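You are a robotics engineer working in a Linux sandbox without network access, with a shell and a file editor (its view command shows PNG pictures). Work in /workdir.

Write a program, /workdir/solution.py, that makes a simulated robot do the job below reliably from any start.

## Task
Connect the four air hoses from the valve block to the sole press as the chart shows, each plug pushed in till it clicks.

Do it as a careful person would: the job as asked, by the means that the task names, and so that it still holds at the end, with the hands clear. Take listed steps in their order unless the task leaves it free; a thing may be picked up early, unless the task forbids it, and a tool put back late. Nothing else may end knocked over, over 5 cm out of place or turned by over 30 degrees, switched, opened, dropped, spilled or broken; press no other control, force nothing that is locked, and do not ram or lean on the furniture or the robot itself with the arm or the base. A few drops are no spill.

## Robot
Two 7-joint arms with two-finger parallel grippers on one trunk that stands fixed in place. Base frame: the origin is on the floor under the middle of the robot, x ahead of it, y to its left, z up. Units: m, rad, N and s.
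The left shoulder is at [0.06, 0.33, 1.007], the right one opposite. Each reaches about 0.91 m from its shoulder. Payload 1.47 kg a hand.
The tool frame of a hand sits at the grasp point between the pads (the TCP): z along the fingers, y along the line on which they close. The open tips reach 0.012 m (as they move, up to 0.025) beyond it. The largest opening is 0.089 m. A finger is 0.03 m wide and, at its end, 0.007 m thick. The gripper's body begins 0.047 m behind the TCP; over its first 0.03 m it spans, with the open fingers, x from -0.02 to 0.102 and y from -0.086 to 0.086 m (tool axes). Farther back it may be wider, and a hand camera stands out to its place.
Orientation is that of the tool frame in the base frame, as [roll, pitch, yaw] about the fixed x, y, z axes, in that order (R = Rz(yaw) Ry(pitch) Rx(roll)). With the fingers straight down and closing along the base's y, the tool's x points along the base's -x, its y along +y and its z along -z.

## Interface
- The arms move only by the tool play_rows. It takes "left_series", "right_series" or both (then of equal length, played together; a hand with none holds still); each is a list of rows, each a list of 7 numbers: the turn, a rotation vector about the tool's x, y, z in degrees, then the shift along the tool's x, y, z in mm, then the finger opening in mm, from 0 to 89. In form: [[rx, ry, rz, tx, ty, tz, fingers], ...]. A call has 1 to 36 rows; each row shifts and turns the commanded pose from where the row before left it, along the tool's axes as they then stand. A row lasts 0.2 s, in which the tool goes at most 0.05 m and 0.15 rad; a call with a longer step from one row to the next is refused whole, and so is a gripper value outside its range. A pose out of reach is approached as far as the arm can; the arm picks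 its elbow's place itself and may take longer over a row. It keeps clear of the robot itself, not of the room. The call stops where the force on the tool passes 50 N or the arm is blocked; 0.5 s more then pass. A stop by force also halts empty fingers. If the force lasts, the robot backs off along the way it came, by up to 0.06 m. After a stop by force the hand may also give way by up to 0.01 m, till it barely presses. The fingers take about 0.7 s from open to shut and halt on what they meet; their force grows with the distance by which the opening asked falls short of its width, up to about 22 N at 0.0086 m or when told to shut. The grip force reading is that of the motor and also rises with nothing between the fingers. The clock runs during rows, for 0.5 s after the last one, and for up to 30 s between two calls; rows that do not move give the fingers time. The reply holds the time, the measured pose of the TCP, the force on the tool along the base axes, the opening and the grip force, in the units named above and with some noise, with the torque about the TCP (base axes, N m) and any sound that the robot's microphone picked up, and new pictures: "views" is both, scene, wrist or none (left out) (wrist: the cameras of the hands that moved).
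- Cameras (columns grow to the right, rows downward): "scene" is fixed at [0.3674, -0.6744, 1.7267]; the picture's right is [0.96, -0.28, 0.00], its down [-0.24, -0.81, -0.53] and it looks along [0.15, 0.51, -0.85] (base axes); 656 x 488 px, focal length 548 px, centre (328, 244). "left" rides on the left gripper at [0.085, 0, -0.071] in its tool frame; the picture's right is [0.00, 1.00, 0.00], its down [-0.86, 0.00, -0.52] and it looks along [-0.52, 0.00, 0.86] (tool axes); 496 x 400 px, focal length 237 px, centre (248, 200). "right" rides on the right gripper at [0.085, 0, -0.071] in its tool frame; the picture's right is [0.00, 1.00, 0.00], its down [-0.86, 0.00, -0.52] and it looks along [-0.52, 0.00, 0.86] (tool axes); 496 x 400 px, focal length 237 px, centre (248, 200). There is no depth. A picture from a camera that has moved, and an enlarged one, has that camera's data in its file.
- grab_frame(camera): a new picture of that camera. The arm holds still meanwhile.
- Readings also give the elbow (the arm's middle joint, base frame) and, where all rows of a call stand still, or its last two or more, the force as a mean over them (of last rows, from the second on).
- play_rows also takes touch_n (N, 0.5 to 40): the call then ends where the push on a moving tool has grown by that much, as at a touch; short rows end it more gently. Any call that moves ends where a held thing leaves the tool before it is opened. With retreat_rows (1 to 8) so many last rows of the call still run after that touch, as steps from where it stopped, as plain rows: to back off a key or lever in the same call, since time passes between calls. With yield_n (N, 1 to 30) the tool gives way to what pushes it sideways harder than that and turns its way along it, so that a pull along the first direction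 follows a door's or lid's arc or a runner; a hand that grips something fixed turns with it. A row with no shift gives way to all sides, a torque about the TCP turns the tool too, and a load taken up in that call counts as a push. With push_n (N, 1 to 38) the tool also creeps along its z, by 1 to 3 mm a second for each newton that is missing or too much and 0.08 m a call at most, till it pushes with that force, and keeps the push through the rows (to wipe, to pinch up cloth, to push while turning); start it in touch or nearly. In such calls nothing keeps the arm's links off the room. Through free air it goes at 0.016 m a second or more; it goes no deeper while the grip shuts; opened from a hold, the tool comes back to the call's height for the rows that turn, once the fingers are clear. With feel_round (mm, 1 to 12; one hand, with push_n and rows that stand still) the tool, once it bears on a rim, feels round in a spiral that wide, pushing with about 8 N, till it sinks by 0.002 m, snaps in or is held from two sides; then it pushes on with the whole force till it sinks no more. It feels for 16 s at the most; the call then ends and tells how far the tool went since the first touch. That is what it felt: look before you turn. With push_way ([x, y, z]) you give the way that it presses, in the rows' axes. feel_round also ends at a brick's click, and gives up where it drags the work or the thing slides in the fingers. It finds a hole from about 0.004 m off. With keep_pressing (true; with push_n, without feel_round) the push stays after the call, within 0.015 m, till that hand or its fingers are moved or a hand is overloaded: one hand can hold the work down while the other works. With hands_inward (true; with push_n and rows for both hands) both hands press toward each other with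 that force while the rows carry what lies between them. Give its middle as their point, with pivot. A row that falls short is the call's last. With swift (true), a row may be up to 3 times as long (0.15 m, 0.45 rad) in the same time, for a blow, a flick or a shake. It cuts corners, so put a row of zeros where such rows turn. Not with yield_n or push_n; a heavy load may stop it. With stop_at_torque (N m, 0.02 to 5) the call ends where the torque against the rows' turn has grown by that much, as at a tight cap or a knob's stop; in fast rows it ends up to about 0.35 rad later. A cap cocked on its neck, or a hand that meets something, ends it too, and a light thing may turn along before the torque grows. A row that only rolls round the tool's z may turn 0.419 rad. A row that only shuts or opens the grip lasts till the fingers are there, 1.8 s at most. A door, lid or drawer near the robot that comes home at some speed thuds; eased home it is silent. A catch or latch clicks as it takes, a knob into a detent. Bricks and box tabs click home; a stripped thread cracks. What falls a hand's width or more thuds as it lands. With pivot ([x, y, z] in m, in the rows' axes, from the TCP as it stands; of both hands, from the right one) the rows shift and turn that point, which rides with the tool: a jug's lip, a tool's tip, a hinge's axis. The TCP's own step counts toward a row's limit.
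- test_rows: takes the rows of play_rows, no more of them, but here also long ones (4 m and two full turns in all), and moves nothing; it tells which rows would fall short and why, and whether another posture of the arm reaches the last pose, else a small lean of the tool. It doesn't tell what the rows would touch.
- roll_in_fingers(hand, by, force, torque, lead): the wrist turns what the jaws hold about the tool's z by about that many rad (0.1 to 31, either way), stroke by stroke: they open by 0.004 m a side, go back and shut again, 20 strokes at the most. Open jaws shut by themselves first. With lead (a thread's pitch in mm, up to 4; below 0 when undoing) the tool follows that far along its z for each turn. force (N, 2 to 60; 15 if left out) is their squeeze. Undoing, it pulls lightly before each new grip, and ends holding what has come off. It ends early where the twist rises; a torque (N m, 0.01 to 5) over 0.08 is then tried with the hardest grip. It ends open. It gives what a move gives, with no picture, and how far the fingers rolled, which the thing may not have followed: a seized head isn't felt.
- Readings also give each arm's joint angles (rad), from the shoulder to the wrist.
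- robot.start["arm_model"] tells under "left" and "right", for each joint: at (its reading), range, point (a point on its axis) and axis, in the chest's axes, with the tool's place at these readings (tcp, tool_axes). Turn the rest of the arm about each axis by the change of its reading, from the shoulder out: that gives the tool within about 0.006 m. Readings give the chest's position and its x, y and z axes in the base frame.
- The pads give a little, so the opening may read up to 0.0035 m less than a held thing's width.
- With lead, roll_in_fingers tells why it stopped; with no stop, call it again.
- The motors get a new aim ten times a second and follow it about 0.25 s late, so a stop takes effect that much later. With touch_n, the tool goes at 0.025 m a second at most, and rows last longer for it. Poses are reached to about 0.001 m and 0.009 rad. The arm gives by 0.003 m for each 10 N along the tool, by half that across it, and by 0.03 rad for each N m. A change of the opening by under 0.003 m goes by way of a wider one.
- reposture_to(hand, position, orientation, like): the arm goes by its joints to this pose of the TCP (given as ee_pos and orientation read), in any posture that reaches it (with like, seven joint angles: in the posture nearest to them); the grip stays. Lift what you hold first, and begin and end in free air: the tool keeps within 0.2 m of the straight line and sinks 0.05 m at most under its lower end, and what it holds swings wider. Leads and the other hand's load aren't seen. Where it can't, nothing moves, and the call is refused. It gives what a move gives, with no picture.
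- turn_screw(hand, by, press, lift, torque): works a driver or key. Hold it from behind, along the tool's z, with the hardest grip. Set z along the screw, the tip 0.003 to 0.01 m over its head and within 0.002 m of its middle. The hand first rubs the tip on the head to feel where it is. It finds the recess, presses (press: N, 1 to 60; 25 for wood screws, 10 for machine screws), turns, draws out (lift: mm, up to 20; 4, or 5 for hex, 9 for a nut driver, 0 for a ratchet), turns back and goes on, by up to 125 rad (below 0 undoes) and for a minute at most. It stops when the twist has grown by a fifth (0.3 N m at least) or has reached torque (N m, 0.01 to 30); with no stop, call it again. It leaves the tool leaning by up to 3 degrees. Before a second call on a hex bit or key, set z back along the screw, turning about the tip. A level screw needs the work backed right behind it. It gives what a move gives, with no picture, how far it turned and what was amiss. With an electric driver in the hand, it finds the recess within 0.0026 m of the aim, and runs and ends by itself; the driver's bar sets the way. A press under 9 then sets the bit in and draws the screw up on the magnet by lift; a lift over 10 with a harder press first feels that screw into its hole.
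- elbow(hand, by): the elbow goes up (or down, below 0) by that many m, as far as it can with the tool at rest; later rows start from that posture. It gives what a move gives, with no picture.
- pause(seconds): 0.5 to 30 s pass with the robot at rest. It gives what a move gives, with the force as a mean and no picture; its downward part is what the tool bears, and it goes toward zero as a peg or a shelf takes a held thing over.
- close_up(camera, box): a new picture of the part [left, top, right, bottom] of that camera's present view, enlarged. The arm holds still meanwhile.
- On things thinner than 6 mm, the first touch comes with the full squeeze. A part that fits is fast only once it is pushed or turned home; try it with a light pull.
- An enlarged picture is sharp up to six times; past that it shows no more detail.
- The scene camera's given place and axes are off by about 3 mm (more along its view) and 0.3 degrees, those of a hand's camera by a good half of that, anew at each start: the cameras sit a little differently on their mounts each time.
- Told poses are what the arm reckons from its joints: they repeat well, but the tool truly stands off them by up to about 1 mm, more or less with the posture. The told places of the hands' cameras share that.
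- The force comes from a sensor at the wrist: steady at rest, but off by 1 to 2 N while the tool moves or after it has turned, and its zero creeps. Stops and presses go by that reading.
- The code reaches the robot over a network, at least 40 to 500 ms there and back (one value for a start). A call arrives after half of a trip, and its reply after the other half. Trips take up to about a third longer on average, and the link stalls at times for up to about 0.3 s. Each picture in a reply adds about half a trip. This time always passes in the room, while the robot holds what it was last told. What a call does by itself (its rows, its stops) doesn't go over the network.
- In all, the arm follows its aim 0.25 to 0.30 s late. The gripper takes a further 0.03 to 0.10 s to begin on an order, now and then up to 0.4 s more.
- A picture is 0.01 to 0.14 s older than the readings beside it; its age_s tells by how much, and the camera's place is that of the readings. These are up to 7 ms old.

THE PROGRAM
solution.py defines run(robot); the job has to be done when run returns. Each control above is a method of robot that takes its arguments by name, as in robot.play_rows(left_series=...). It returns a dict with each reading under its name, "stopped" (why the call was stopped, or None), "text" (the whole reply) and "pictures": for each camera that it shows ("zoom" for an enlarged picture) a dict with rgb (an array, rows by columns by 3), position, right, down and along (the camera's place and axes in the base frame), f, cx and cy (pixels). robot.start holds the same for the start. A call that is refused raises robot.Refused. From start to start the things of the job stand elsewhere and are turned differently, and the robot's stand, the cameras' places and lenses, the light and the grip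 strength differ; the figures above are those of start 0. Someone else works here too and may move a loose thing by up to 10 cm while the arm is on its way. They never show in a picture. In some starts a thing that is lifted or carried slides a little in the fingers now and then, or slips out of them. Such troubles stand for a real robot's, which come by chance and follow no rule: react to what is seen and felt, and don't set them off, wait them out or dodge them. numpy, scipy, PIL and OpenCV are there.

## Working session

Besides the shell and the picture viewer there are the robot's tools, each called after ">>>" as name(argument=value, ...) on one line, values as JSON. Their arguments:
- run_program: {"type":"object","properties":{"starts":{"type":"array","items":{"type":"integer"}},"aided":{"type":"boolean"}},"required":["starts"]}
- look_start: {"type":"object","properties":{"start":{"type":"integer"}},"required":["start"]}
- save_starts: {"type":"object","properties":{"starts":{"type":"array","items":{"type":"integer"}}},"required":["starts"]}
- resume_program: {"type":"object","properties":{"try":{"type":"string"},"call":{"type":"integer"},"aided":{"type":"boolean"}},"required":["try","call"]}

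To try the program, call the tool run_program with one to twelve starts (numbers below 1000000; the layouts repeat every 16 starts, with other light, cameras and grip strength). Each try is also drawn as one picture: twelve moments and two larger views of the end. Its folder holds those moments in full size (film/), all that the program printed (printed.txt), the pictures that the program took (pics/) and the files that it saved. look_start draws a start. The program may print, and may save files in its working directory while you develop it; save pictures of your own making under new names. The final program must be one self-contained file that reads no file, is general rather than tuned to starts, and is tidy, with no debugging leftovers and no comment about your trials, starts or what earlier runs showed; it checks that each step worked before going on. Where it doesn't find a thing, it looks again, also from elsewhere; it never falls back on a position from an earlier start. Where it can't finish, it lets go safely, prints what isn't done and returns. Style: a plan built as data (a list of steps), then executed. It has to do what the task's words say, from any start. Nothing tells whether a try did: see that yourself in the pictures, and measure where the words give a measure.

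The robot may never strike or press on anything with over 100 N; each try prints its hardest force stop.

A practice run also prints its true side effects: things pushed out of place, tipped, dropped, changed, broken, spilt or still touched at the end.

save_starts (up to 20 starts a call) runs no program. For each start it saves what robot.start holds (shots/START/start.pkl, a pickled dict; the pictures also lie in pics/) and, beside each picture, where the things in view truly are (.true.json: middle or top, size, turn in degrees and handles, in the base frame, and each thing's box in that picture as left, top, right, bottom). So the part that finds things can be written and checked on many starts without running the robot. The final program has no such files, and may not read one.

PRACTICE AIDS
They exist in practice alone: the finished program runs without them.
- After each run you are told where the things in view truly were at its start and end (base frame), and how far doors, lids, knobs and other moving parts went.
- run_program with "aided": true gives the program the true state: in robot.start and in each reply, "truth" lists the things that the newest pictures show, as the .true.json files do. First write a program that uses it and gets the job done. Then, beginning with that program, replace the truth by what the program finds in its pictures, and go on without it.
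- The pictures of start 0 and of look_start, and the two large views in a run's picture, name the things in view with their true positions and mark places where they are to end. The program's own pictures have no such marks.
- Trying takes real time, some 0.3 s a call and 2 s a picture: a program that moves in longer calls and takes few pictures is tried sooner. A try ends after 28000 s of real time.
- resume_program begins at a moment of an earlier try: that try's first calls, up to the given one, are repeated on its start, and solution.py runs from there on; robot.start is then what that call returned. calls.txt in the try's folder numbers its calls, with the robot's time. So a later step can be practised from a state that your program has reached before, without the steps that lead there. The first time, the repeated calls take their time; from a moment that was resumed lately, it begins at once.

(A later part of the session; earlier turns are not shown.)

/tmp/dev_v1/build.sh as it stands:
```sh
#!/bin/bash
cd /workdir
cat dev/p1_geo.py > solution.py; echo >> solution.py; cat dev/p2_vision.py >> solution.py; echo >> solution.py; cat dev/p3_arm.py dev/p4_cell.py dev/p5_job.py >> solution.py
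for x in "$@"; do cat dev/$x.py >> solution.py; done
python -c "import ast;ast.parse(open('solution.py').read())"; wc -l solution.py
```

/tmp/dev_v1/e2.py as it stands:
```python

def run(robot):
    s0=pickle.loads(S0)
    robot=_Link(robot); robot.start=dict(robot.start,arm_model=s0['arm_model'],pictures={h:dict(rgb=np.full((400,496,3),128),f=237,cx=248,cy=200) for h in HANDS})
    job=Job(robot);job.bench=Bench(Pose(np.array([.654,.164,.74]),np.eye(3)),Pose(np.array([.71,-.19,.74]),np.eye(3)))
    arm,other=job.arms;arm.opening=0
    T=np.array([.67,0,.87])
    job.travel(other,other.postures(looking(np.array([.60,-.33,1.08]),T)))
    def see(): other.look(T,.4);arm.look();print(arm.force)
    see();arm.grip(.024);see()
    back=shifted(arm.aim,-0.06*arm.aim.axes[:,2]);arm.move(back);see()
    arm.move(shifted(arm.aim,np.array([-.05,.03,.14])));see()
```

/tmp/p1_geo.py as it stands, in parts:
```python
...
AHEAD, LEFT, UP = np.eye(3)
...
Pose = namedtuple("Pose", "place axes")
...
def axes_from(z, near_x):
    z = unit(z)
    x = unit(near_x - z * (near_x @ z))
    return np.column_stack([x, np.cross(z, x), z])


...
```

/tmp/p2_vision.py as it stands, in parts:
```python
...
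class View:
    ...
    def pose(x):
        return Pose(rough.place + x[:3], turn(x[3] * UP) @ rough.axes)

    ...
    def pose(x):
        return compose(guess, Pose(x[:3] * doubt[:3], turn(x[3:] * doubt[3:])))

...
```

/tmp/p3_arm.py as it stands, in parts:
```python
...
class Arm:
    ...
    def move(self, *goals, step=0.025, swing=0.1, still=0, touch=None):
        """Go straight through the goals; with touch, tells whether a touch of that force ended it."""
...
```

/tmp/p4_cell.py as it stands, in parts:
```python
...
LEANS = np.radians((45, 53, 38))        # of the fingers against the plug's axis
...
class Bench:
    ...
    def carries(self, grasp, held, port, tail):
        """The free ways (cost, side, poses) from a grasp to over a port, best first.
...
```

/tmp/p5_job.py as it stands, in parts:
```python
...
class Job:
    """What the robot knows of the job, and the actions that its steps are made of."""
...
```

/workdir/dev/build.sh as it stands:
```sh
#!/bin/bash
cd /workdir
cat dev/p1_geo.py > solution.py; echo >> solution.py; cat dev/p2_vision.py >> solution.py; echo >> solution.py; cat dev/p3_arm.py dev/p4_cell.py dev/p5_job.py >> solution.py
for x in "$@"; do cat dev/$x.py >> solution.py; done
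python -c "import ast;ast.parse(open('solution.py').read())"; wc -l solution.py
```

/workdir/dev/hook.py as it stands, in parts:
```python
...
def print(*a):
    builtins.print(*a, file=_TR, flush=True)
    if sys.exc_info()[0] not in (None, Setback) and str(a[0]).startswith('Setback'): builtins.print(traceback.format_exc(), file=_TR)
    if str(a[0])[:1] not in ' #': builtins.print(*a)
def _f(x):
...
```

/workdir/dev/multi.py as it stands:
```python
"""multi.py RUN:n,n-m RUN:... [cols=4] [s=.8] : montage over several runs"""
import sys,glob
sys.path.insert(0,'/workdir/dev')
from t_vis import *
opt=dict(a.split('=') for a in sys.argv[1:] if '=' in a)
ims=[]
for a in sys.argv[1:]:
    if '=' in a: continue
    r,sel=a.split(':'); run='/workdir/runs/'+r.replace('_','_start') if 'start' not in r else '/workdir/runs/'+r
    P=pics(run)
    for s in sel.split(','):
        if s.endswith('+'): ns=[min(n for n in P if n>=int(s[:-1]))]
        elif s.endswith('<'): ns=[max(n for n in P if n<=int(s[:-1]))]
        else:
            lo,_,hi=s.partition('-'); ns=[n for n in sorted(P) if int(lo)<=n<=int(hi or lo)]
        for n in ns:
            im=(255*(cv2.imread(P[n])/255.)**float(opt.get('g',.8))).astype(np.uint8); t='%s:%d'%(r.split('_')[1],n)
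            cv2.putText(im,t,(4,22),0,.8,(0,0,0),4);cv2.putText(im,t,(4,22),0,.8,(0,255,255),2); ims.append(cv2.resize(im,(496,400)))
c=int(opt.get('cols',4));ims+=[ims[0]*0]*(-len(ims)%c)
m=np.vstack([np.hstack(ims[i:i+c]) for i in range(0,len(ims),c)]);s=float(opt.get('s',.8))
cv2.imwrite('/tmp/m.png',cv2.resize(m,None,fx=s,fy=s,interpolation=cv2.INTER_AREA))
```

View /workdir/runs/026_start42/film.png

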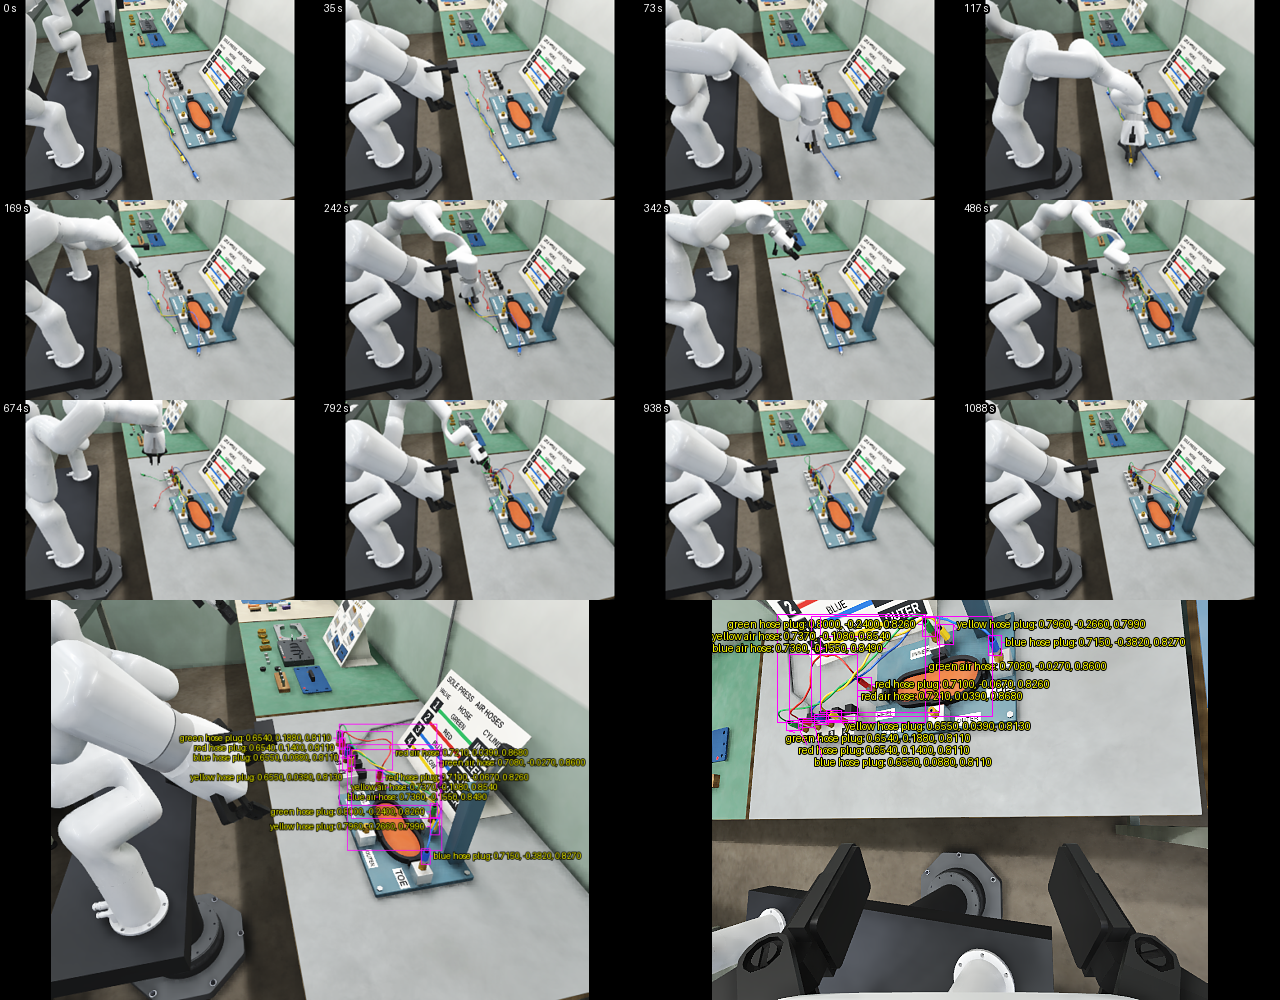

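```bash
cd /workdir; sed -n '/#453 t/,$p' runs/026_start42/trace.txt | grep -v aim-pose | cut -c1-230; python dev/show.py 026_start42 453-530 cols=5 s=.62
```

```text
#453 t=815 STEP ('green', 'INNER', '1')
  #454 t=815 find_plugs green -> [P([ 0.584  -0.1331  0.7468] z=[-0.766 -0.643  0.   ] room 1.000)]
  #454 t=815 best_routes -> []
  #454 t=815 plug_in -> False
#454 t=815 STEP ('green', 'INNER', '1')
     supports [0.82, 0.73, 0.81, 0.65, 0.46, 0.6, 0.73, 0.72, 0.82, 0.37, 0.41, 0.39, 0.65, 0.56, 0.65, 0.41, 0.36, 0.41, 0.4, 0.39, 0.37, 0.42, 0.42, 0.41, 0.74, 0.74, 0.74]
  #457 t=818 measure_plug green -> P([ 0.5816 -0.1359  0.7562] z=[-0.714 -0.569 -0.408] room 1.000)
  #458 t=821 find_plugs green -> [P([ 0.5816 -0.1359  0.7562] z=[-0.714 -0.569 -0.408] room 1.000)]
  #458 t=821 best_routes -> [R(right c4.6 l45 s200)]
     supports [0.92]
  #461 t=829 measure_plug green -> P([ 0.5811 -0.1361  0.7559] z=[-0.709 -0.565 -0.422] room 1.000)
     supports [0.95]
  #463 t=831 measure_plug green -> P([ 0.5807 -0.1357  0.7543] z=[-0.711 -0.569 -0.413] room 1.000)
Setback: there is no room for the hand at the green plug.
#466 t=848 STEP ('green', 'INNER', '1')
     supports [0.82, 0.71, 0.82, 0.64, 0.45, 0.59, 0.72, 0.7, 0.82, 0.31, 0.53, 0.41, 0.65, 0.57, 0.66, 0.4, 0.35, 0.4, 0.4, 0.39, 0.4, 0.42, 0.42, 0.41, 0.74, 0.74, 0.73]
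  #469 t=851 measure_plug green -> P([ 0.5818 -0.1363  0.7559] z=[-0.714 -0.569 -0.408] room 1.000)
  #470 t=854 find_plugs green -> [P([ 0.5818 -0.1363  0.7559] z=[-0.714 -0.569 -0.408] room 1.000)]
  #470 t=854 rests -> [P([ 0.5091 -0.2114  0.7466] z=[-0.107 -0.994 -0.   ]), P([ 0.5191 -0.2114  0.7466] z=[-0.1   -0.995 -0.   ]), P([ 0.499  -0.1915  0.7466] z=[-0.121 -0.993 -0.   ])]
  #470 t=854 removals -> [R(right c-0.4 l88 s0), R(right c-0.3 l-70 s0), R(right c-0.2 l-70 s0), R(right c-0.2 l-50 s0)]
     supports [0.98]
  #473 t=862 measure_plug green -> P([ 0.5803 -0.1358  0.7542] z=[-0.715 -0.57  -0.404] room 1.000)
     supports [0.89]
  #475 t=864 measure_plug green -> P([ 0.5794 -0.1349  0.7542] z=[-0.706 -0.569 -0.422] room 1.000)
   #479 play_rows stopped in row 12 (right hand): the force on the tool changed by as much as was asked; the commanded pose now lies on the row's line, as far along as the tool got  []
   #480 play_rows stopped in row 3 (right hand): the force on the tool changed by as much as was asked; the commanded pose now lies on the row's line, as far along as the tool got  []
   #481 play_rows stopped in row 3 (right hand): the force on the tool changed by as much as was asked; the commanded pose now lies on the row's line, as far along as the tool got  []
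   #483 grip right 0 [ 0.5751 -0.1352  0.7795] w 0.0115 27.9 q [0.19 0.43 0.19 2.24 0.46 0.1  2.37]
   #484 play_rows stopped in row 1 (right hand): the force on the tool changed by as much as was asked; the commanded pose now lies on the row's line, as far along as the tool got  []
   #485 play_rows stopped in row 4 (right hand): the force on the tool changed by as much as was asked; the commanded pose now lies on the row's line, as far along as the tool got  []
  #485 t=878 lay_down -> None
  #485 t=878 lay_aside -> True
   #486 grip right 0.024 [ 0.5755 -0.1347  0.7841] w 0.024 0.0 q [ 0.38  0.42 -0.02  2.15  0.31  0.32  2.55]
#489 t=897 STEP ('green', 'INNER', '1')
     supports [0.81, 0.86]
  #492 t=900 measure_plug green -> P([ 0.581  -0.1366  0.7475] z=[-0.827 -0.549 -0.121] room 1.000)
  #493 t=903 find_plugs green -> [P([ 0.581  -0.1366  0.7475] z=[-0.827 -0.549 -0.121] room 1.000)]
  #493 t=903 rests -> [P([ 0.5091 -0.2114  0.7466] z=[-0.107 -0.994 -0.   ]), P([ 0.5191 -0.2114  0.7466] z=[-0.1   -0.995 -0.   ]), P([ 0.499  -0.1915  0.7466] z=[-0.121 -0.993 -0.   ])]
  #493 t=903 removals -> []
  #493 t=903 lay_aside -> False
  #493 t=903 strokes -> [R(right c-0.0 l0 s0), R(right c-0.0 l0 s0), R(left c-0.0 l0 s0), R(right c-0.0 l0 s0)]
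   #497 play_rows stopped in row 7 (right hand): the force on the tool changed by as much as was asked; the commanded pose now lies on the row's line, as far along as the tool got  []
  #500 t=922 rake -> True
   #501 grip right 0.024 [ 0.554  -0.1128  0.7952] w 0.024 0.3 q [ 0.37  0.46  0.05  1.96 -0.03  0.72 -2.01]
#504 t=938 STEP ('green', 'INNER', '1')
     supports [0.95]
  #507 t=941 measure_plug green -> P([ 0.577  -0.132   0.7556] z=[-0.785 -0.546 -0.294] room 1.000)
  #508 t=944 find_plugs green -> [P([ 0.577  -0.132   0.7556] z=[-0.785 -0.546 -0.294] room 1.000)]
  #515 t=954 draw_out -> False
  #515 t=954 best_routes -> [R(right c5.2 l45 s200), R(right c6.8 l38 s200), R(right c7.2 l53 s210)]
     supports [0.96]
  #518 t=962 measure_plug green -> P([ 0.5767 -0.1324  0.7533] z=[-0.792 -0.539 -0.286] room 1.000)
     supports [0.96]
  #520 t=964 measure_plug green -> P([ 0.5769 -0.1319  0.7528] z=[-0.787 -0.543 -0.292] room 1.000)
   #524 grip right 0 [ 0.5748 -0.1332  0.7723] w 0.0157 28.5 q [ 0.45  0.93 -0.07  1.2  -0.04  1.5   2.94]
     supports [0.95]
  #525 t=972 measure_held -> P([-0.0114  0.0002  0.016 ] z=[ 0.709 -0.004  0.705])
   #527 play_rows None HEARD pop []
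     supports [0.84, 0.65, 0.69, 0.81, 0.79, 0.59, 0.68, 0.59, 0.66, 0.18, 0.17, 0.15, 0.26, 0.48, 0.29, 0.13, 0.16, 0.12, 0.16, 0.11, 0.12, 0.1, 0.16, 0.05, 0.56, 0.29, 0.61]
  #529 t=979 measure_held -> P([-0.0125  0.0002  0.0167] z=[ 0.706 -0.003  0.708])
     socket [ 0.799  -0.2386  0.8117] 0.49
     supports [0.86]
  #531 t=980 measure_held -> P([-0.0119  0.0004  0.0165] z=[ 0.711 -0.01   0.703])
     socket [ 0.7988 -0.2386  0.8119] 0.44
  #531 t=980 line_up -> [[ 0.7988 -0.2386  0.8119], P([-0.0119  0.0004  0.0165] z=[ 0.711 -0.01   0.703])]
  #550 t=1006 push -> False
     supports [0.83]
  #551 t=1006 measure_held -> P([-0.0122  0.0001  0.0162] z=[ 0.708 -0.01   0.706])
   #552 grip right 0.024 [ 0.7793 -0.2452  0.8371] w 0.0243 0.1 q [-0.19  0.76  0.43  1.74  0.55 -0.1   2.24]
   #556 grip right 0 [ 0.7801 -0.2456  0.8392] w 0.0157 27.6 q [-0.2   0.76  0.43  1.74  0.55 -0.09  2.23]
   #562 play_rows None HEARD snap []
  #564 t=1024 push -> True
  #564 t=1024 push_home -> home
  #564 t=1024 plug_in -> True
   #565 grip right 0.024 [ 0.7795 -0.2463  0.8339] w 0.0243 0.1 q [-0.21  0.78  0.44  1.74  0.55 -0.1   2.22]
  #577 t=1061 inspect -> None
  #587 t=1085 inspect -> None
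All four hoses are connected.
calls 588 clock 1087.5 real 896
```

View /tmp/m.png

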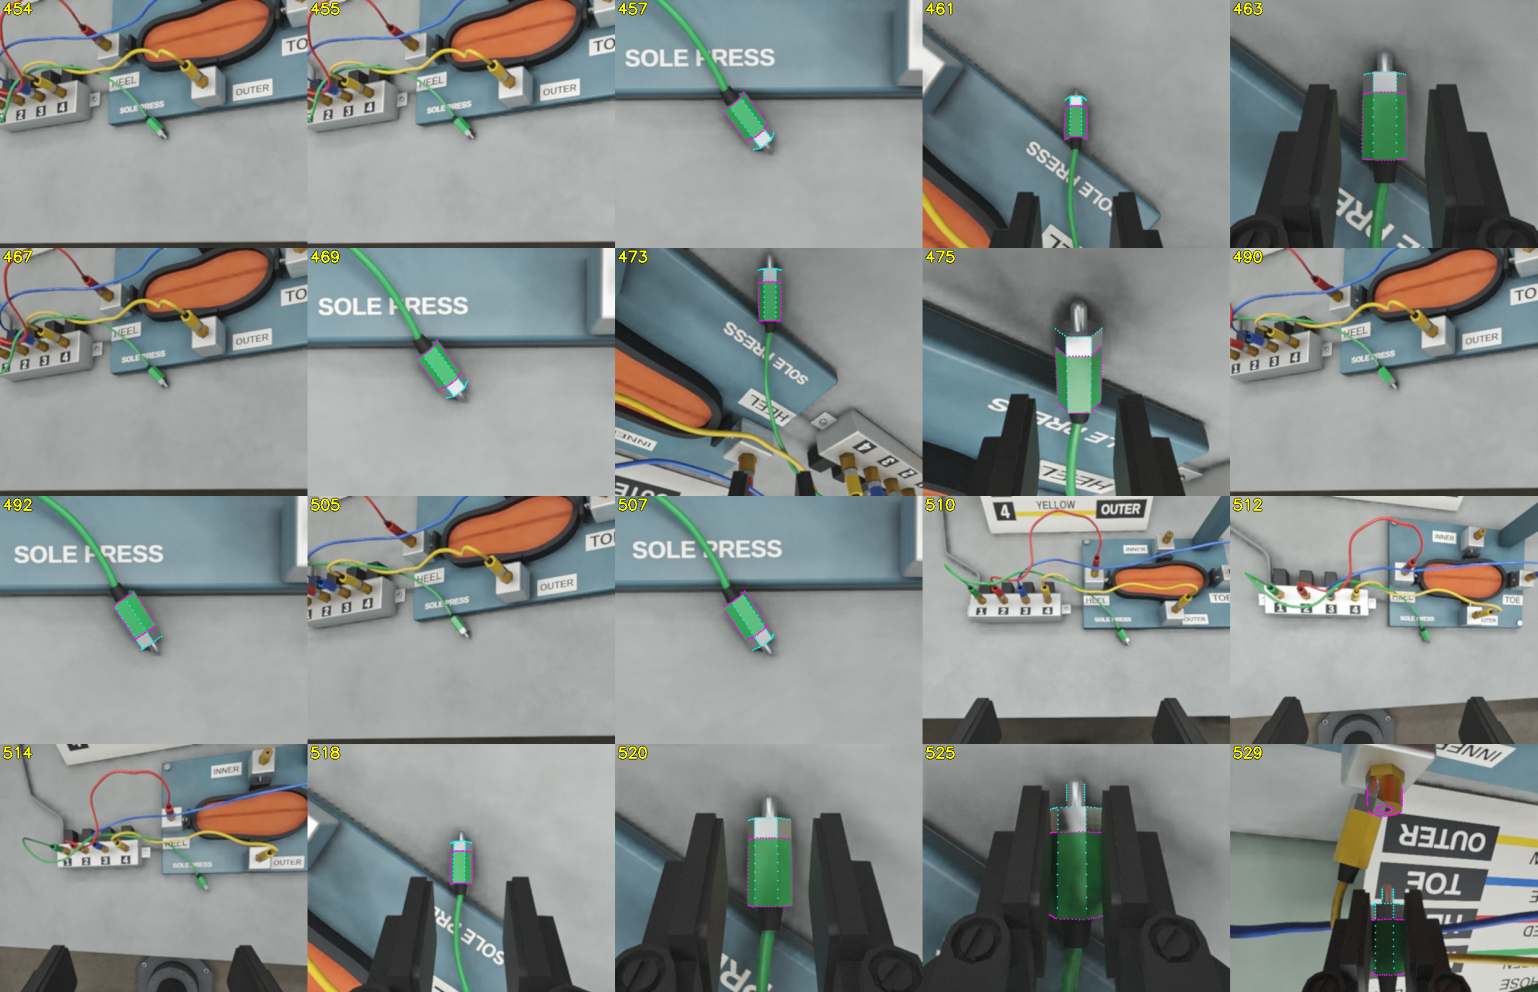

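```bash
cd /workdir; python dev/show.py 026_start42 565-590 cols=3 s=1.0
```

```text
(no output)
```

View /tmp/m.png

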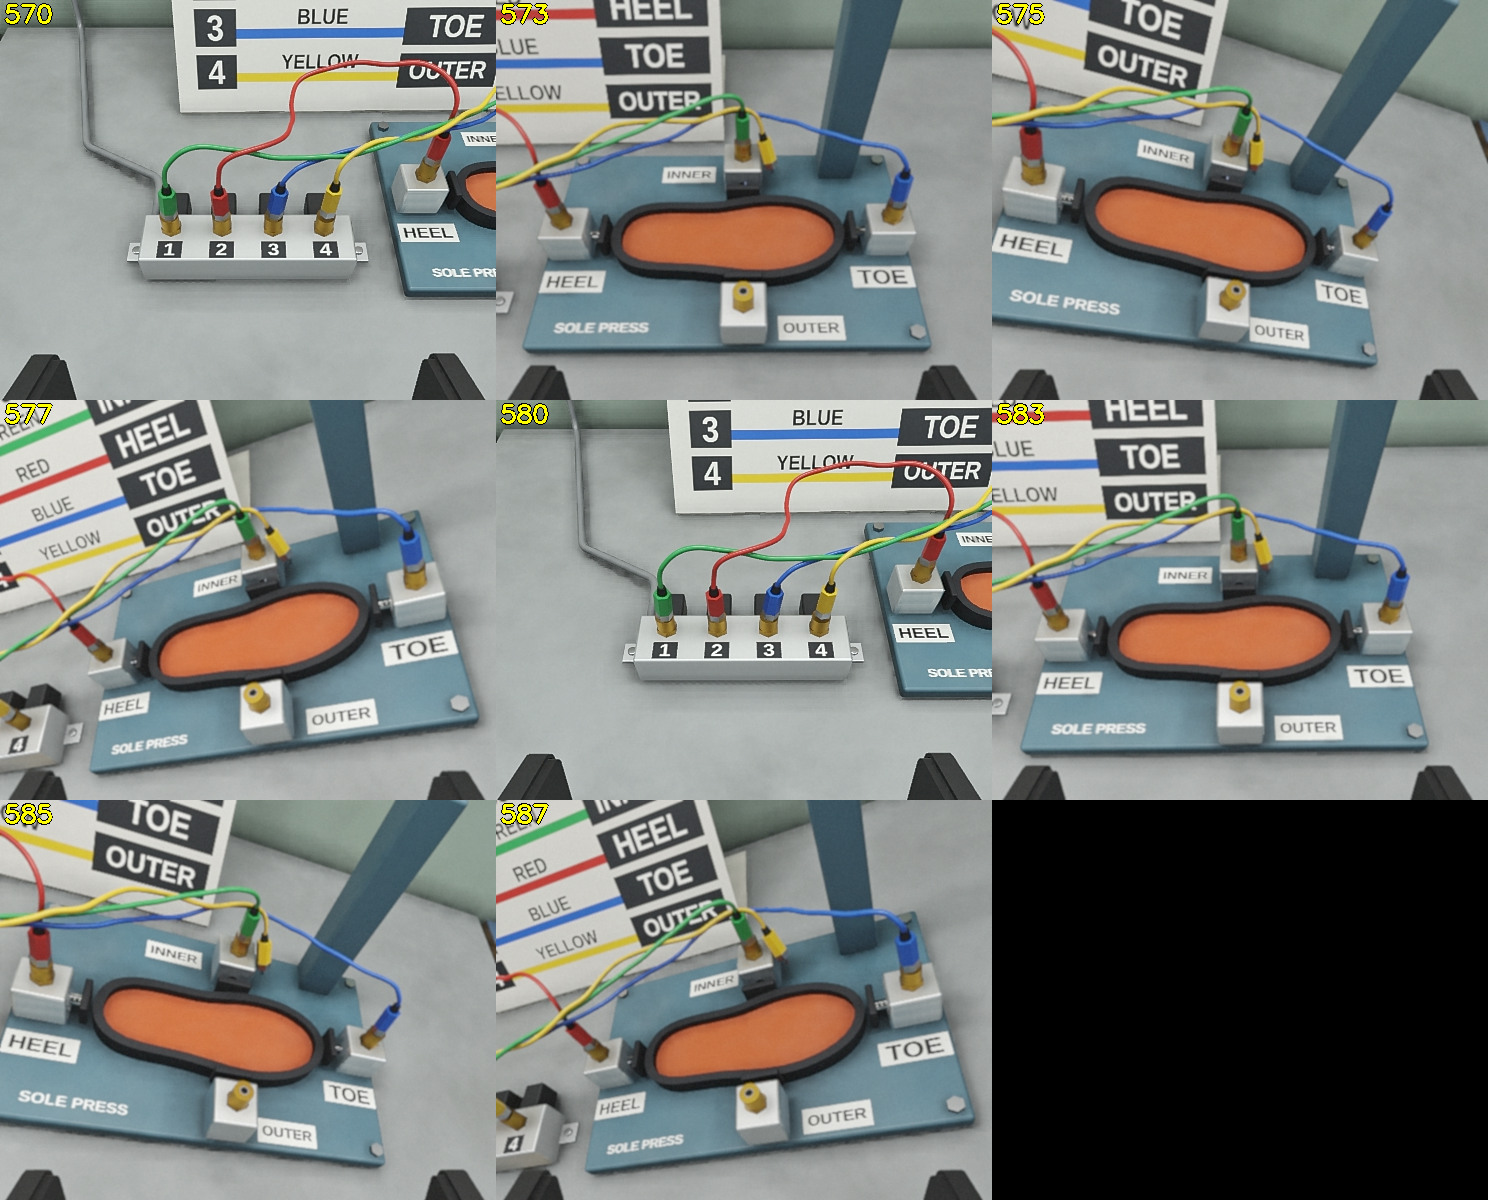

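```bash
cd /workdir; cat dev/mkres.py dev/state.py; cat dev/res.py | cut -c1-200; ls dev; sed -n '524,530p' runs/026_start42/calls.txt | cut -c1-300; cat dev/show.py
```

```text
"""mkres.py RUN CALL [port,port..] [tries] : write dev/res.py that goes on from that STEP of that try"""
import sys,pickle,glob,numpy as np
run,call=sys.argv[1],int(sys.argv[2])
log=pickle.load(open(f'/workdir/runs/{run}/log.pkl','rb'));S=[e for e in log if e[0]=='state'];s=[e for e in S if e[1]==call][-1]
n=int(run.split('start')[1]);st=pickle.load(open(f'/workdir/shots/{n}/start.pkl','rb'))
steps=list(dict.fromkeys(e[5] for e in S))
if len(sys.argv)>3: steps=[x for p in sys.argv[3].split(',') for x in steps if x[1]==p]
D=dict(model=st['arm_model'],cams={h:{k:float(st['pictures'][h][k]) for k in('f','cx','cy')} for h in('left','right')},fix=[[np.asarray(x).tolist() for x in p] for p in s[2]],plugged=s[3],cal=[[np.asarray(x).tolist() for x in c] for c in s[4]],steps=steps)
open('/workdir/dev/res.py','w').write('''
_D = %r
TRIES = (%s,)
def _run(robot):
    robot.start = dict(robot.start, arm_model=_D['model'], pictures={h: dict(_D['cams'][h], rgb=np.full((400, 496, 3), 128)) for h in HANDS})
    if 'left_ee_pos' not in robot.start: robot.start = dict(robot.pause(seconds=0.5), arm_model=robot.start['arm_model'], pictures=robot.start['pictures'])
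    job = Job(robot); job.bench = Bench(*(Pose(*map(np.array, p)) for p in _D['fix'])); job.bench.plugged = dict(_D['plugged'])
    for a, c in zip(job.arms, _D['cal']): a.gains, a.offset = map(np.array, c)
    print('left', job.execute([Step(*s) for s in _D['steps']]))
'''%(D,sys.argv[4] if len(sys.argv)>4 else 6))
import sys,pickle,time,types,glob
exec(''.join(open(f'/workdir/dev/{n}.py').read() for n in('p1_geo','p2_vision','p3_arm','p4_cell','p5_job')))
np.set_printoptions(precision=3,suppress=True,linewidth=170)
def state(run,call):
    log=pickle.load(open(f'/workdir/runs/{run}/log.pkl','rb'));s=[e for e in log if e[0]=='state' and e[1]<=call][-1]
    n=int(run.split('start')[1]);n=n if glob.glob(f'/workdir/shots/{n}') else n%16
    job=Job(types.SimpleNamespace(start=pickle.load(open(f'/workdir/shots/{n}/start.pkl','rb'))))
    job.bench=Bench(*(Pose(*p) for p in s[2]));job.bench.plugged=dict(s[3]);return job,job.bench,Step(*s[5])
def P(p,z): return Plug(np.array(p),axes_from(z,UP),1)

_D = {'model': {'left': {'at': [0.0171, 0.23702, 0.60074, 1.33535, -0.13439, 1.60815, -2.54015], 'range': [[-3.05433, 3.05433], [-2.02458, 2.05949], [-3.05433, 3.05433], [-0.05236, 3.15905], [-3.05433
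TRIES = (6,)
def _run(robot):
    robot.start = dict(robot.start, arm_model=_D['model'], pictures={h: dict(_D['cams'][h], rgb=np.full((400, 496, 3), 128)) for h in HANDS})
    if 'left_ee_pos' not in robot.start: robot.start = dict(robot.pause(seconds=0.5), arm_model=robot.start['arm_model'], pictures=robot.start['pictures'])
    job = Job(robot); job.bench = Bench(*(Pose(*map(np.array, p)) for p in _D['fix'])); job.bench.plugged = dict(_D['plugged'])
    for a, c in zip(job.arms, _D['cal']): a.gains, a.offset = map(np.array, c)
    print('left', job.execute([Step(*s) for s in _D['steps']]))
brief.sh
build.sh
e1.py
e2.py
ed.py
geo.py
hook.py
layouts.py
mkres.py
mont.py
multi.py
p1_geo.py
p2_vision.py
p3_arm.py
p4_cell.py
p5_job.py
res.py
s0.py
show.py
state.py
t_case.py
t_fing.py
t_fit.py
t_held.py
t_insp.py
t_plan.py
t_sock.py
t_two.py
t_vis.py
v017
v025
x1.py
x2.py
x3.py
x_lib.py
524 971.9 s play_rows
525 972.0 s close_up
526 972.4 s test_rows
527 977.5 s play_rows
528 978.6 s play_rows
529 978.8 s close_up
530 980.5 s play_rows
"""show.py RUN [from [to]] [cols=4] : montage of the run's pictures with fits"""
import sys,glob,pickle,os
sys.path.insert(0,'/workdir/dev')
from t_vis import *
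run=glob.glob('/workdir/runs/%s*'%sys.argv[1])[0]
opt=dict(a.split('=') for a in sys.argv[2:] if '=' in a);sel=[a for a in sys.argv[2:] if '=' not in a]
want=set()
for a in sel:
    lo,_,hi=a.partition('-');want|=set(range(int(lo),int(hi or lo)+1))
log=[p for p in glob.glob(run+'/**/log.pkl',recursive=True)];log=pickle.load(open(log[0],'rb')) if log else []
ims=[]
for n,f in pics(run).items():
    if want and n not in want or 'scene' in f: continue
    v=V(f);im=(255*np.clip(cv2.imread(f)/255.,0,1)**float(opt.get('g',.75))).astype(np.uint8)
    for e in log:
        if e[0] in('plug','socket') and e[1]==n and e[3] is not None and opt.get('fit','1')=='1':
            v.eye,v.axes=e[4],e[5];p=Pose(*e[3]);E=(socket_outline if e[0]=='socket' else lambda x:plug_outline(x,bool(e[8].get('held'))))(placed(inverse(p),v.eye))
            for (u,w),t in zip(v.project(placed(p,E.points)),E.tinted): cv2.circle(im,(int(round(u)),int(round(w))),1,(255,0,255) if t else (255,255,0),-1)
    cv2.putText(im,str(n),(4,22),0,.8,(0,0,0),4);cv2.putText(im,str(n),(4,22),0,.8,(0,255,255),2)
    ims.append(cv2.resize(im,(496,400)))
c=int(opt.get('cols',4));ims+=[ims[0]*0]*(-len(ims)%c)
m=np.vstack([np.hstack(ims[i:i+c]) for i in range(0,len(ims),c)]);s=float(opt.get('s',.8))
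cv2.imwrite('/tmp/m.png',cv2.resize(m,None,fx=s,fy=s,interpolation=cv2.INTER_AREA))
```

```bash
cd /workdir; cat dev/t_insp.py; cat dev/e2.py | head -40; cat dev/t_vis.py
```

```text
import sys; sys.path.insert(0,'dev')
from t_vis import *
import re
for run in sorted(sum((glob.glob('/workdir/runs/%s*'%a) for a in sys.argv[1:]),[])):
    txt=open(run+'/trace.txt').read()
    if not 'inspect' in txt: continue
    log=pickle.load(open(glob.glob(run+'/**/log.pkl',recursive=True)[0],'rb'));st=[e for e in log if e[0]=='state'][0]
    P=pics(run);C={'1':'green','2':'red','3':'blue','4':'yellow','HEEL':'red','TOE':'blue','OUTER':'yellow','INNER':'green'}
    for m in re.finditer(r'#(\d+) t=\d+ inspect',txt):
        n=int(m.group(1))
        for k in [k for k in P if n-13<k<=n]:
            p=load(P[k]);best=None
            for F,pose in zip((VALVE_BLOCK,SOLE_PRESS),st[2]):
                pose=Pose(*pose)
                if abs(p['position'][1]-pose.place[1])>.12 or p['position'][2]<1.05: continue
                v=View(p,*st[4][0 if pose.place[1]>0 else 1]);out=[]
                for name,q in F['ports'].items():
                    q=placed(pose,q);body=q+np.linspace(COLLAR-BODY,COLLAR+BODY,12)[:,None]*UP
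                    sh=max(v.read(v.mask(C[name]),body+s*LEFT).mean() for s in(-.004,0,.004))
                    out.append('%s %.2f/%.2f/%.2f'%(name[0],v.read(v.mask(C[name]),body).mean(),sh,socket_mouth(v,q,-.006)[1]))
                print(run[-10:],k,' | '.join(out))
_ex = Job.execute
def _probe(job, steps):
    arm = job.arms[1]
    for z in ([0, 0, -1], [-0.31, -0.64, -0.71], [0.7, 0, -0.7]):
        p = Pose(np.array([0.45, -0.5, 1.05]) + 0.2 * np.array(z) * (1, 0, 0), axes_from(z, -AHEAD))
        job.travel(arm, arm.postures(p))
        try: arm.move(shifted(arm.aim, 0.4 * AHEAD), step=0.012)
        except Setback: pass
        t, piv, _ = arm.forward(arm.joints)
        print(arm.joints, arm.pose.place, length(piv[5] - arm.shoulder), length(t.place - 0.25 * t.axes[:, 2] - arm.shoulder))
        arm.move(shifted(arm.aim, -0.2 * AHEAD))
Job.execute = _probe
import sys,glob,pickle,json,time
exec(open('dev/p1_geo.py').read()+open('dev/p2_vision.py').read())
sys.path.insert(0,'dev'); from geo import load
def V(f,off=(0,0,0)):
    p=load(f);return View(p,grey_gains(p['rgb']),off)
def draw(v,pose,outline,scale=2,gamma=.6):
    im=cv2.resize((255*np.clip(v.rgb[:,:,::-1]/255.,0,1)**gamma).astype(np.uint8),None,fx=scale,fy=scale,interpolation=cv2.INTER_CUBIC)
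    e=outline(placed(inverse(pose),v.eye))
    for (u,w),t in zip((v.project(placed(pose,e.points))+.5)*scale-.5,e.tinted): cv2.circle(im,(int(round(u)),int(round(w))),1,(255,0,255) if t else (0,255,255),-1)
    return im
def pics(run):
    import os
    run=run if os.path.isdir(run) else glob.glob('/workdir/runs/%s*'%run)[0]
    fs=[f for f in sorted(glob.glob(run+'/pics/*.png'),key=lambda f:int(os.path.basename(f).split('_')[0])) if not os.path.basename(f).startswith('000')]
    ns=[int(l.split()[0]) for l in open(run+'/calls.txt') if 'grab_frame' in l or 'close_up' in l]
    if '/015_' in run:
        for r in [int(l.split()[0][1:]) for l in open(run+'/printed.txt') if 'REFUSED' in l]: ns=[n+(n>=r) for n in ns]
    if len(fs)<len(ns):
        first=int(open(run+'/calls.txt').read().split('\n')[-2].split()[0])-int([l for l in open(run+'/trace.txt') if l.startswith('calls')][0].split()[1])
        ns=[n-first for n in ns if n>first]
    if len(fs)!=len(ns): print('mismatch',len(fs),len(ns))
    return dict(zip(ns,fs))
if __name__=='__main__':
  for s in list(range(32))+[48,64]:
    out=[]
    for c in('scene','left','right'):
        v=V(f'shots/{s}/pics/000_{c}');r=[spot_fixture(v,F,.74) for F in(VALVE_BLOCK,SOLE_PRESS)];ch=read_chart(v)
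        out.append(' '.join('-' if x is None else '%.3f,%.3f'%tuple(x.place[:2]) for x in r)+' '+('-' if ch is None else ''.join(a+b[0]+c[0] for a,b,c in ch)))
    print(s,' | '.join(out))
  P='runs/008_start0/pics/'
  L=[V(P+n) for n in('000_left','002_left','015_left')];R=[V(P+n) for n in('000_right','005_right','007_right')]
  ol,orr=mount_offset(L),mount_offset(R);print(ol,orr,mount_offset(L[2:]),mount_offset(R[2:]))
  print(read_chart(V(P+'018_left')),read_chart(V(P+'019_zoom')))
  for n,o,F in(('016_zoom',ol,VALVE_BLOCK),('015_left',ol,VALVE_BLOCK),('008_zoom',orr,SOLE_PRESS),('007_right',orr,SOLE_PRESS)):
    v=V(P+n,o);r=spot_fixture(V(P+'000_scene'),F,.74);m=measure_fixture(v,F,r);print(n,m.place,heading(m.axes[:,0]),[socket_mouth(v,p,.018)[1].round(2) for p in placed(m,list(F['ports'].values()))])
  for n,o in(('002_left',ol),('005_right',orr)):
    v=V(P+n,o)
    for c in COLOURS: print(n,c,[(p.place.round(3).tolist(),int(np.degrees(heading(p.axes[:,2])))) for p in spot_plugs(v,c,.747)])
```

>>> save_starts(starts=[42,38,41])

```text
shots/42: start.pkl, pics/000_scene.true.json, pics/000_right.true.json, pics/000_left.true.json
shots/38: start.pkl, pics/000_scene.true.json, pics/000_right.true.json, pics/000_left.true.json
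shots/41: start.pkl, pics/000_scene.true.json, pics/000_right.true.json, pics/000_left.true.json
```

```bash
cd /workdir; python dev/mkres.py 026_start42 504 INNER 1; cat > dev/e2.py <<'E'
def _probe(job, steps):
    arm = job.arms[1]; arm.opening = 0
    held = Pose(np.array([-0.0114, 0.0002, 0.016]), axes_from([0.709, -0.004, 0.705], -UP))
    routes = job.bench.routes(arm, [arm.joints], LEANS[0], job.bench.carries(arm.aim, held, 'INNER', job.bench.ports['1']))
    r = routes[0]; print(_f(r), len(r.poses))
    for k in range(0, len(r.poses), 2):
        arm.move(*r.poses[k:k + 2], step=0.03, swing=0.12, still=0)
        print(k, arm.pose.place, arm.pose.axes[:, 2], arm.force)
        job.robot.close_up(camera='scene', box=[300, 130, 540, 310])
Job.execute = _probe
E
bash dev/build.sh hook res e2
```

```text
1676 solution.py
```

>>> resume_program(try="026_start42", call=524)

```text
start 42: the program ran to its end; ended at 986 s after 20 calls; force stops 0; side effects: press green hose b is still touched; press blue hose is still touched; press yellow hose is still touched; picture: runs/028_start42/film.png
truly, at the start (base frame, m): green air hose middle [0.511, -0.036, 0.744]; green hose plug middle [0.488, 0.231, 0.747], turned 97.0 degrees; green hose plug middle [0.553, -0.3, 0.747], turned 27.0 degrees; red air hose middle [0.584, 0.066, 0.743]; red hose plug middle [0.601, 0.263, 0.747], turned -148.0 degrees; red hose plug middle [0.569, -0.131, 0.747], turned -125.0 degrees; blue air hose middle [0.531, -0.255, 0.745]; blue hose plug middle [0.47, 0.036, 0.747], turned 178.0 degrees; blue hose plug middle [0.586, -0.546, 0.747], turned 37.0 degrees; yellow air hose middle [0.53, -0.254, 0.749]; yellow hose plug middle [0.526, -0.048, 0.747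], turned 179.0 degrees; yellow hose plug middle [0.557, -0.46, 0.747], turned 7.0 degrees
truly, at the end (base frame, m): green air hose middle [0.707, -0.027, 0.871]; green hose plug middle [0.654, 0.188, 0.811], turned 9.0 degrees; green hose plug middle [0.8, -0.239, 0.877], turned 149.0 degrees; red air hose middle [0.718, 0.037, 0.86]; red hose plug middle [0.654, 0.14, 0.811], turned -71.0 degrees; red hose plug middle [0.71, -0.067, 0.826], turned -159.0 degrees; blue air hose middle [0.737, -0.156, 0.865]; blue hose plug middle [0.656, 0.088, 0.811], turned -131.0 degrees; blue hose plug middle [0.715, -0.382, 0.827], turned -12.0 degrees; yellow air hose middle [0.742, -0.123, 0.873]; yellow hose plug middle [0.656, 0.036, 0.813], turned 134.0 degrees; yellow hose plug middle [0.789, -0.262, 0.829], turned 28.0 degrees; hose chart middle [0.975, -0.005, 0.873], turned -89.0 degrees
R(right c4.8 l45 s200) 19
0 [ 0.586  -0.1398  0.8538] [-0.3382 -0.2229 -0.9143] [-0.2 -0.4 -0.1]
2 [ 0.6086 -0.1529  0.8768] [-0.2371 -0.1439 -0.9608] [-0.3  0.1 -0.6]
4 [ 0.6314 -0.1648  0.8933] [-0.1176 -0.0675 -0.9908] [-0.4  0.4 -0.2]
6 [ 0.6546 -0.1768  0.8945] [ 0.0036  0.0038 -1.    ] [ 0.3  0.9 -0.4]
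8 [ 0.6777 -0.19    0.8945] [ 0.1346  0.0736 -0.9882] [-1.2  0.4 -0.4]
10 [ 0.698  -0.202   0.8932] [ 0.2564  0.1267 -0.9582] [-4.5  1.6 -1.4]
12 [ 0.7157 -0.2092  0.8883] [ 0.3634  0.1748 -0.9151] [-14.5   5.1  -2.7]
14 [ 0.7456 -0.2269  0.8947] [ 0.5022  0.211  -0.8386] [-1.3  1.7 -0.8]
16 [ 0.7687 -0.2399  0.8875] [ 0.6176  0.2332 -0.7511] [-1.8  2.  -0.8]
18 [ 0.7794 -0.2436  0.8844] [ 0.6685  0.2444 -0.7024] [-3.   2.7 -1.4]
left None
calls 20 clock 985.7 real 38
```

```bash
cd /workdir; python - <<'E'
import glob,cv2,numpy as np
fs=sorted(glob.glob('runs/028_start42/pics/*zoom.png'));print(len(fs))
ims=[cv2.resize(cv2.imread(f),(500,375)) for f in fs][:9]
cv2.imwrite('/tmp/m.png',np.vstack([np.hstack(ims[i:i+3]) for i in range(0,9,3)]))
E
```

```text
10
```

View /tmp/m.png

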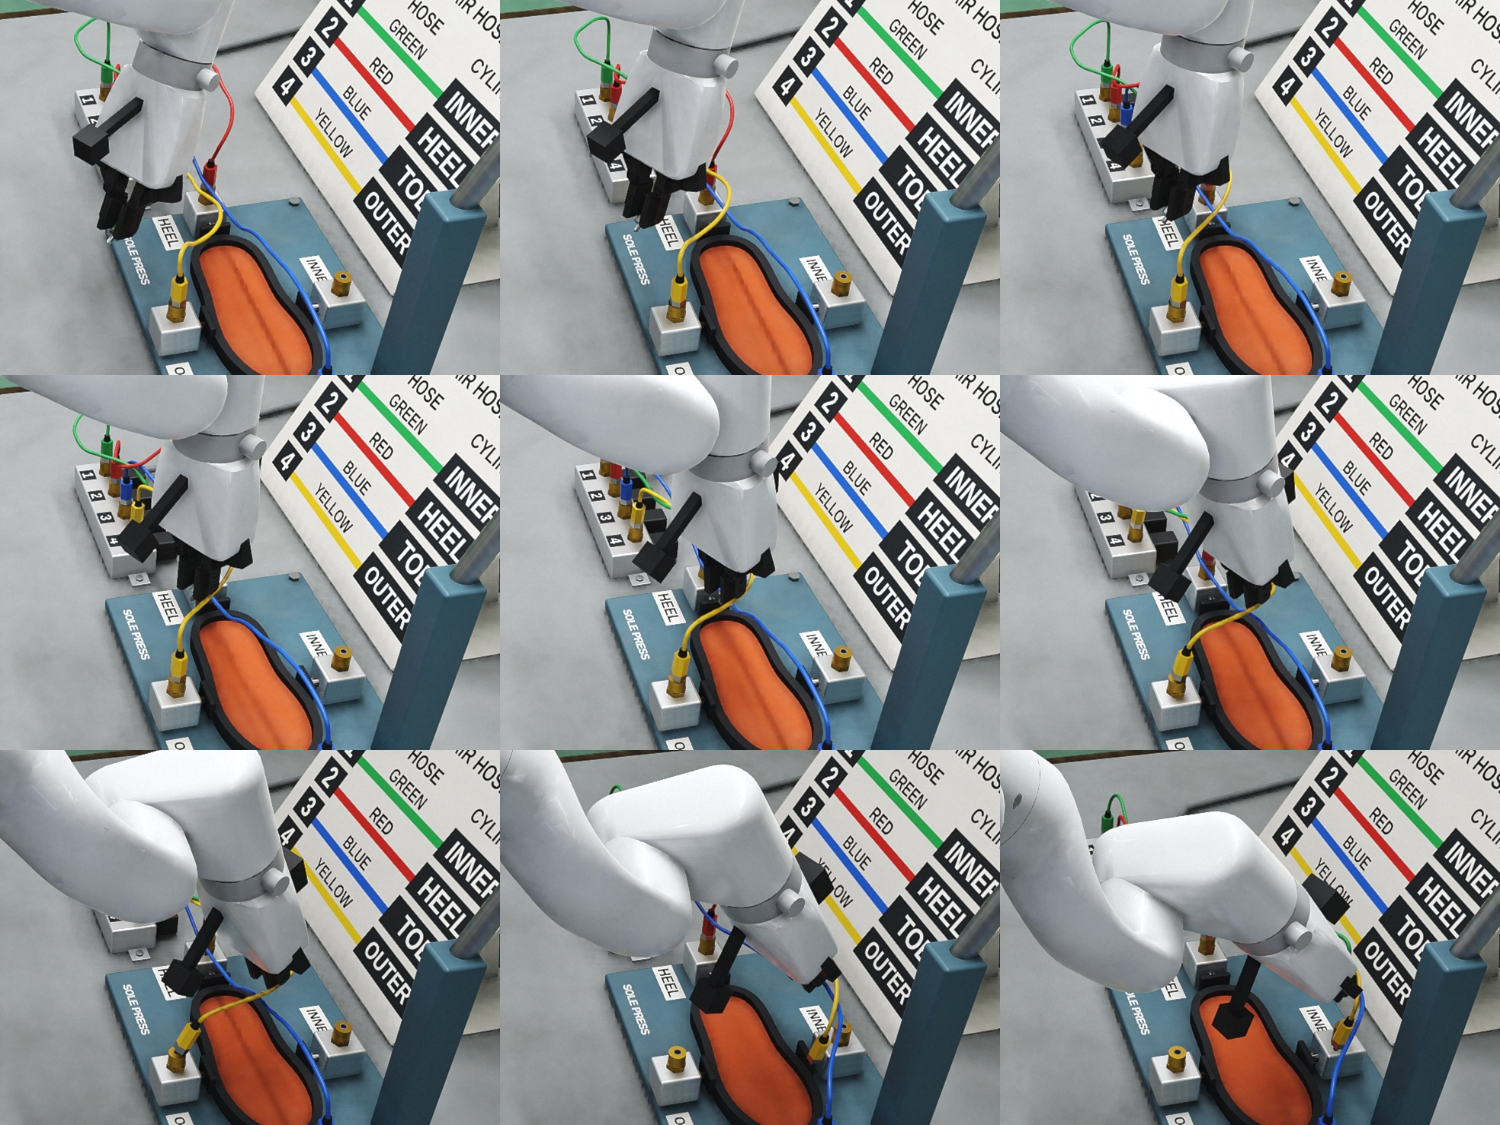

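```bash
cd /workdir; sed -n '/#322 t=.*STEP/,/#343 t=.*STEP/p' runs/025_start18/trace.txt | cut -c1-200; sed -n '/#301 t=.*STEP/,/#326 t=.*STEP/p' runs/026_start42/trace.txt | cut -c1-200; python dev/multi.py 025_18:322-352 026_42:301-332 cols=6 s=.52
```

```text
#322 t=606 STEP ('red', 'HEEL', '2')
  #323 t=606 find_plugs red -> [P([0.4603 0.0368 0.7479] z=[-0.309 -0.951  0.   ] room 1.000)]
  #323 t=606 best_routes -> [R(left c3.3 l45 s210), R(right c5.7 l45 s220), R(left c8.6 l45 s190)]
     supports [0.98]
  #326 t=611 measure_plug red -> P([0.4615 0.04   0.7492] z=[-0.231 -0.973  0.015] room 1.000)
     supports [0.98]
  #328 t=613 measure_plug red -> P([0.4613 0.0395 0.7488] z=[-0.228 -0.973  0.014] room 1.000)
   #332 play_rows stopped in row 16 (left hand): the force on the tool changed by as much as was asked; the commanded pose now lies on the row's line, as far along as the tool got  []
   #334 grip left 0 [0.4625 0.0437 0.7688] w 0.0035 24.8 q [ 0.19  0.47  0.18  2.18  1.16  0.78 -2.43]
     supports [0.15, 0.11, 0.1, 0.12, 0.08, 0.13, 0.16, 0.16, 0.13, 0.11, 0.09, 0.1, 0.13, 0.1, 0.11, 0.15, 0.08, 0.11, 0.14, 0.08, 0.1, 0.08, 0.09, 0.1, 0.14, 0.14, 0.09]
  #335 t=624 measure_held -> P([-0.0112  0.      0.0171] z=[0.709 0.    0.705])
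  #339 t=647 lay_down -> None
Setback: the red plug slipped out of the fingers.
   #340 grip left 0.024 [0.4632 0.0443 0.7677] w 0.0246 0.1 q [ 0.18  0.48  0.19  2.18  1.16  0.79 -2.43]
#343 t=664 STEP ('red', 'HEEL', '2')
#301 t=529 STEP ('red', 'HEEL', '2')
     supports [0.96]
  #304 t=533 measure_plug red -> P([ 0.5611 -0.1166  0.7501] z=[-0.119 -0.991  0.057] room 0.020)
  #305 t=536 find_plugs red -> [P([ 0.5611 -0.1166  0.7501] z=[-0.119 -0.991  0.057] room 0.020)]
  #305 t=536 best_routes -> [R(right c3.7 l45 s210)]
     supports [0.95]
  #308 t=543 measure_plug red -> P([ 0.5615 -0.1161  0.748 ] z=[-0.116 -0.992  0.051] room 0.021)
     supports [0.96]
  #310 t=545 measure_plug red -> P([ 0.561  -0.1158  0.7471] z=[-0.113 -0.993  0.022] room 1.000)
   #313 play_rows stopped in row 11 (right hand): the force on the tool changed by as much as was asked; the commanded pose now lies on the row's line, as far along as the tool got  []
   #314 play_rows stopped in row 3 (right hand): the force on the tool changed by as much as was asked; the commanded pose now lies on the row's line, as far along as the tool got  []
   #315 play_rows stopped in row 3 (right hand): the force on the tool changed by as much as was asked; the commanded pose now lies on the row's line, as far along as the tool got  []
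   #317 grip right 0 [ 0.5619 -0.1109  0.7779] w 0.0093 28.2 q [ 0.7   0.96 -0.08  1.24 -0.49  1.55  2.48]
     supports [0.41, 0.46, 0.54, 0.41, 0.47, 0.38, 0.36, 0.44, 0.42, 0.13, 0.1, 0.1, 0.19, 0.22, 0.22, 0.13, 0.15, 0.14, 0.15, 0.18, 0.12, 0.13, 0.13, 0.13, 0.24, 0.3, 0.29]
  #318 t=555 measure_held -> P([-0.0188  0.      0.0249] z=[0.708 0.    0.706])
   #320 play_rows stopped in row 3 (right hand): the held thing left the tool; the commanded pose is now the measured one  []
  #322 t=563 lay_down -> None
Setback: stopped in row 3 (right hand): the held thing left the tool; the commanded pose is now the measured one.
   #323 grip right 0.024 [ 0.56   -0.1121  0.8416] w 0.024 0.1 q [ 0.35  0.4   0.07  1.89 -0.04  0.86  2.12]
#326 t=578 STEP ('red', 'HEEL', '2')
```

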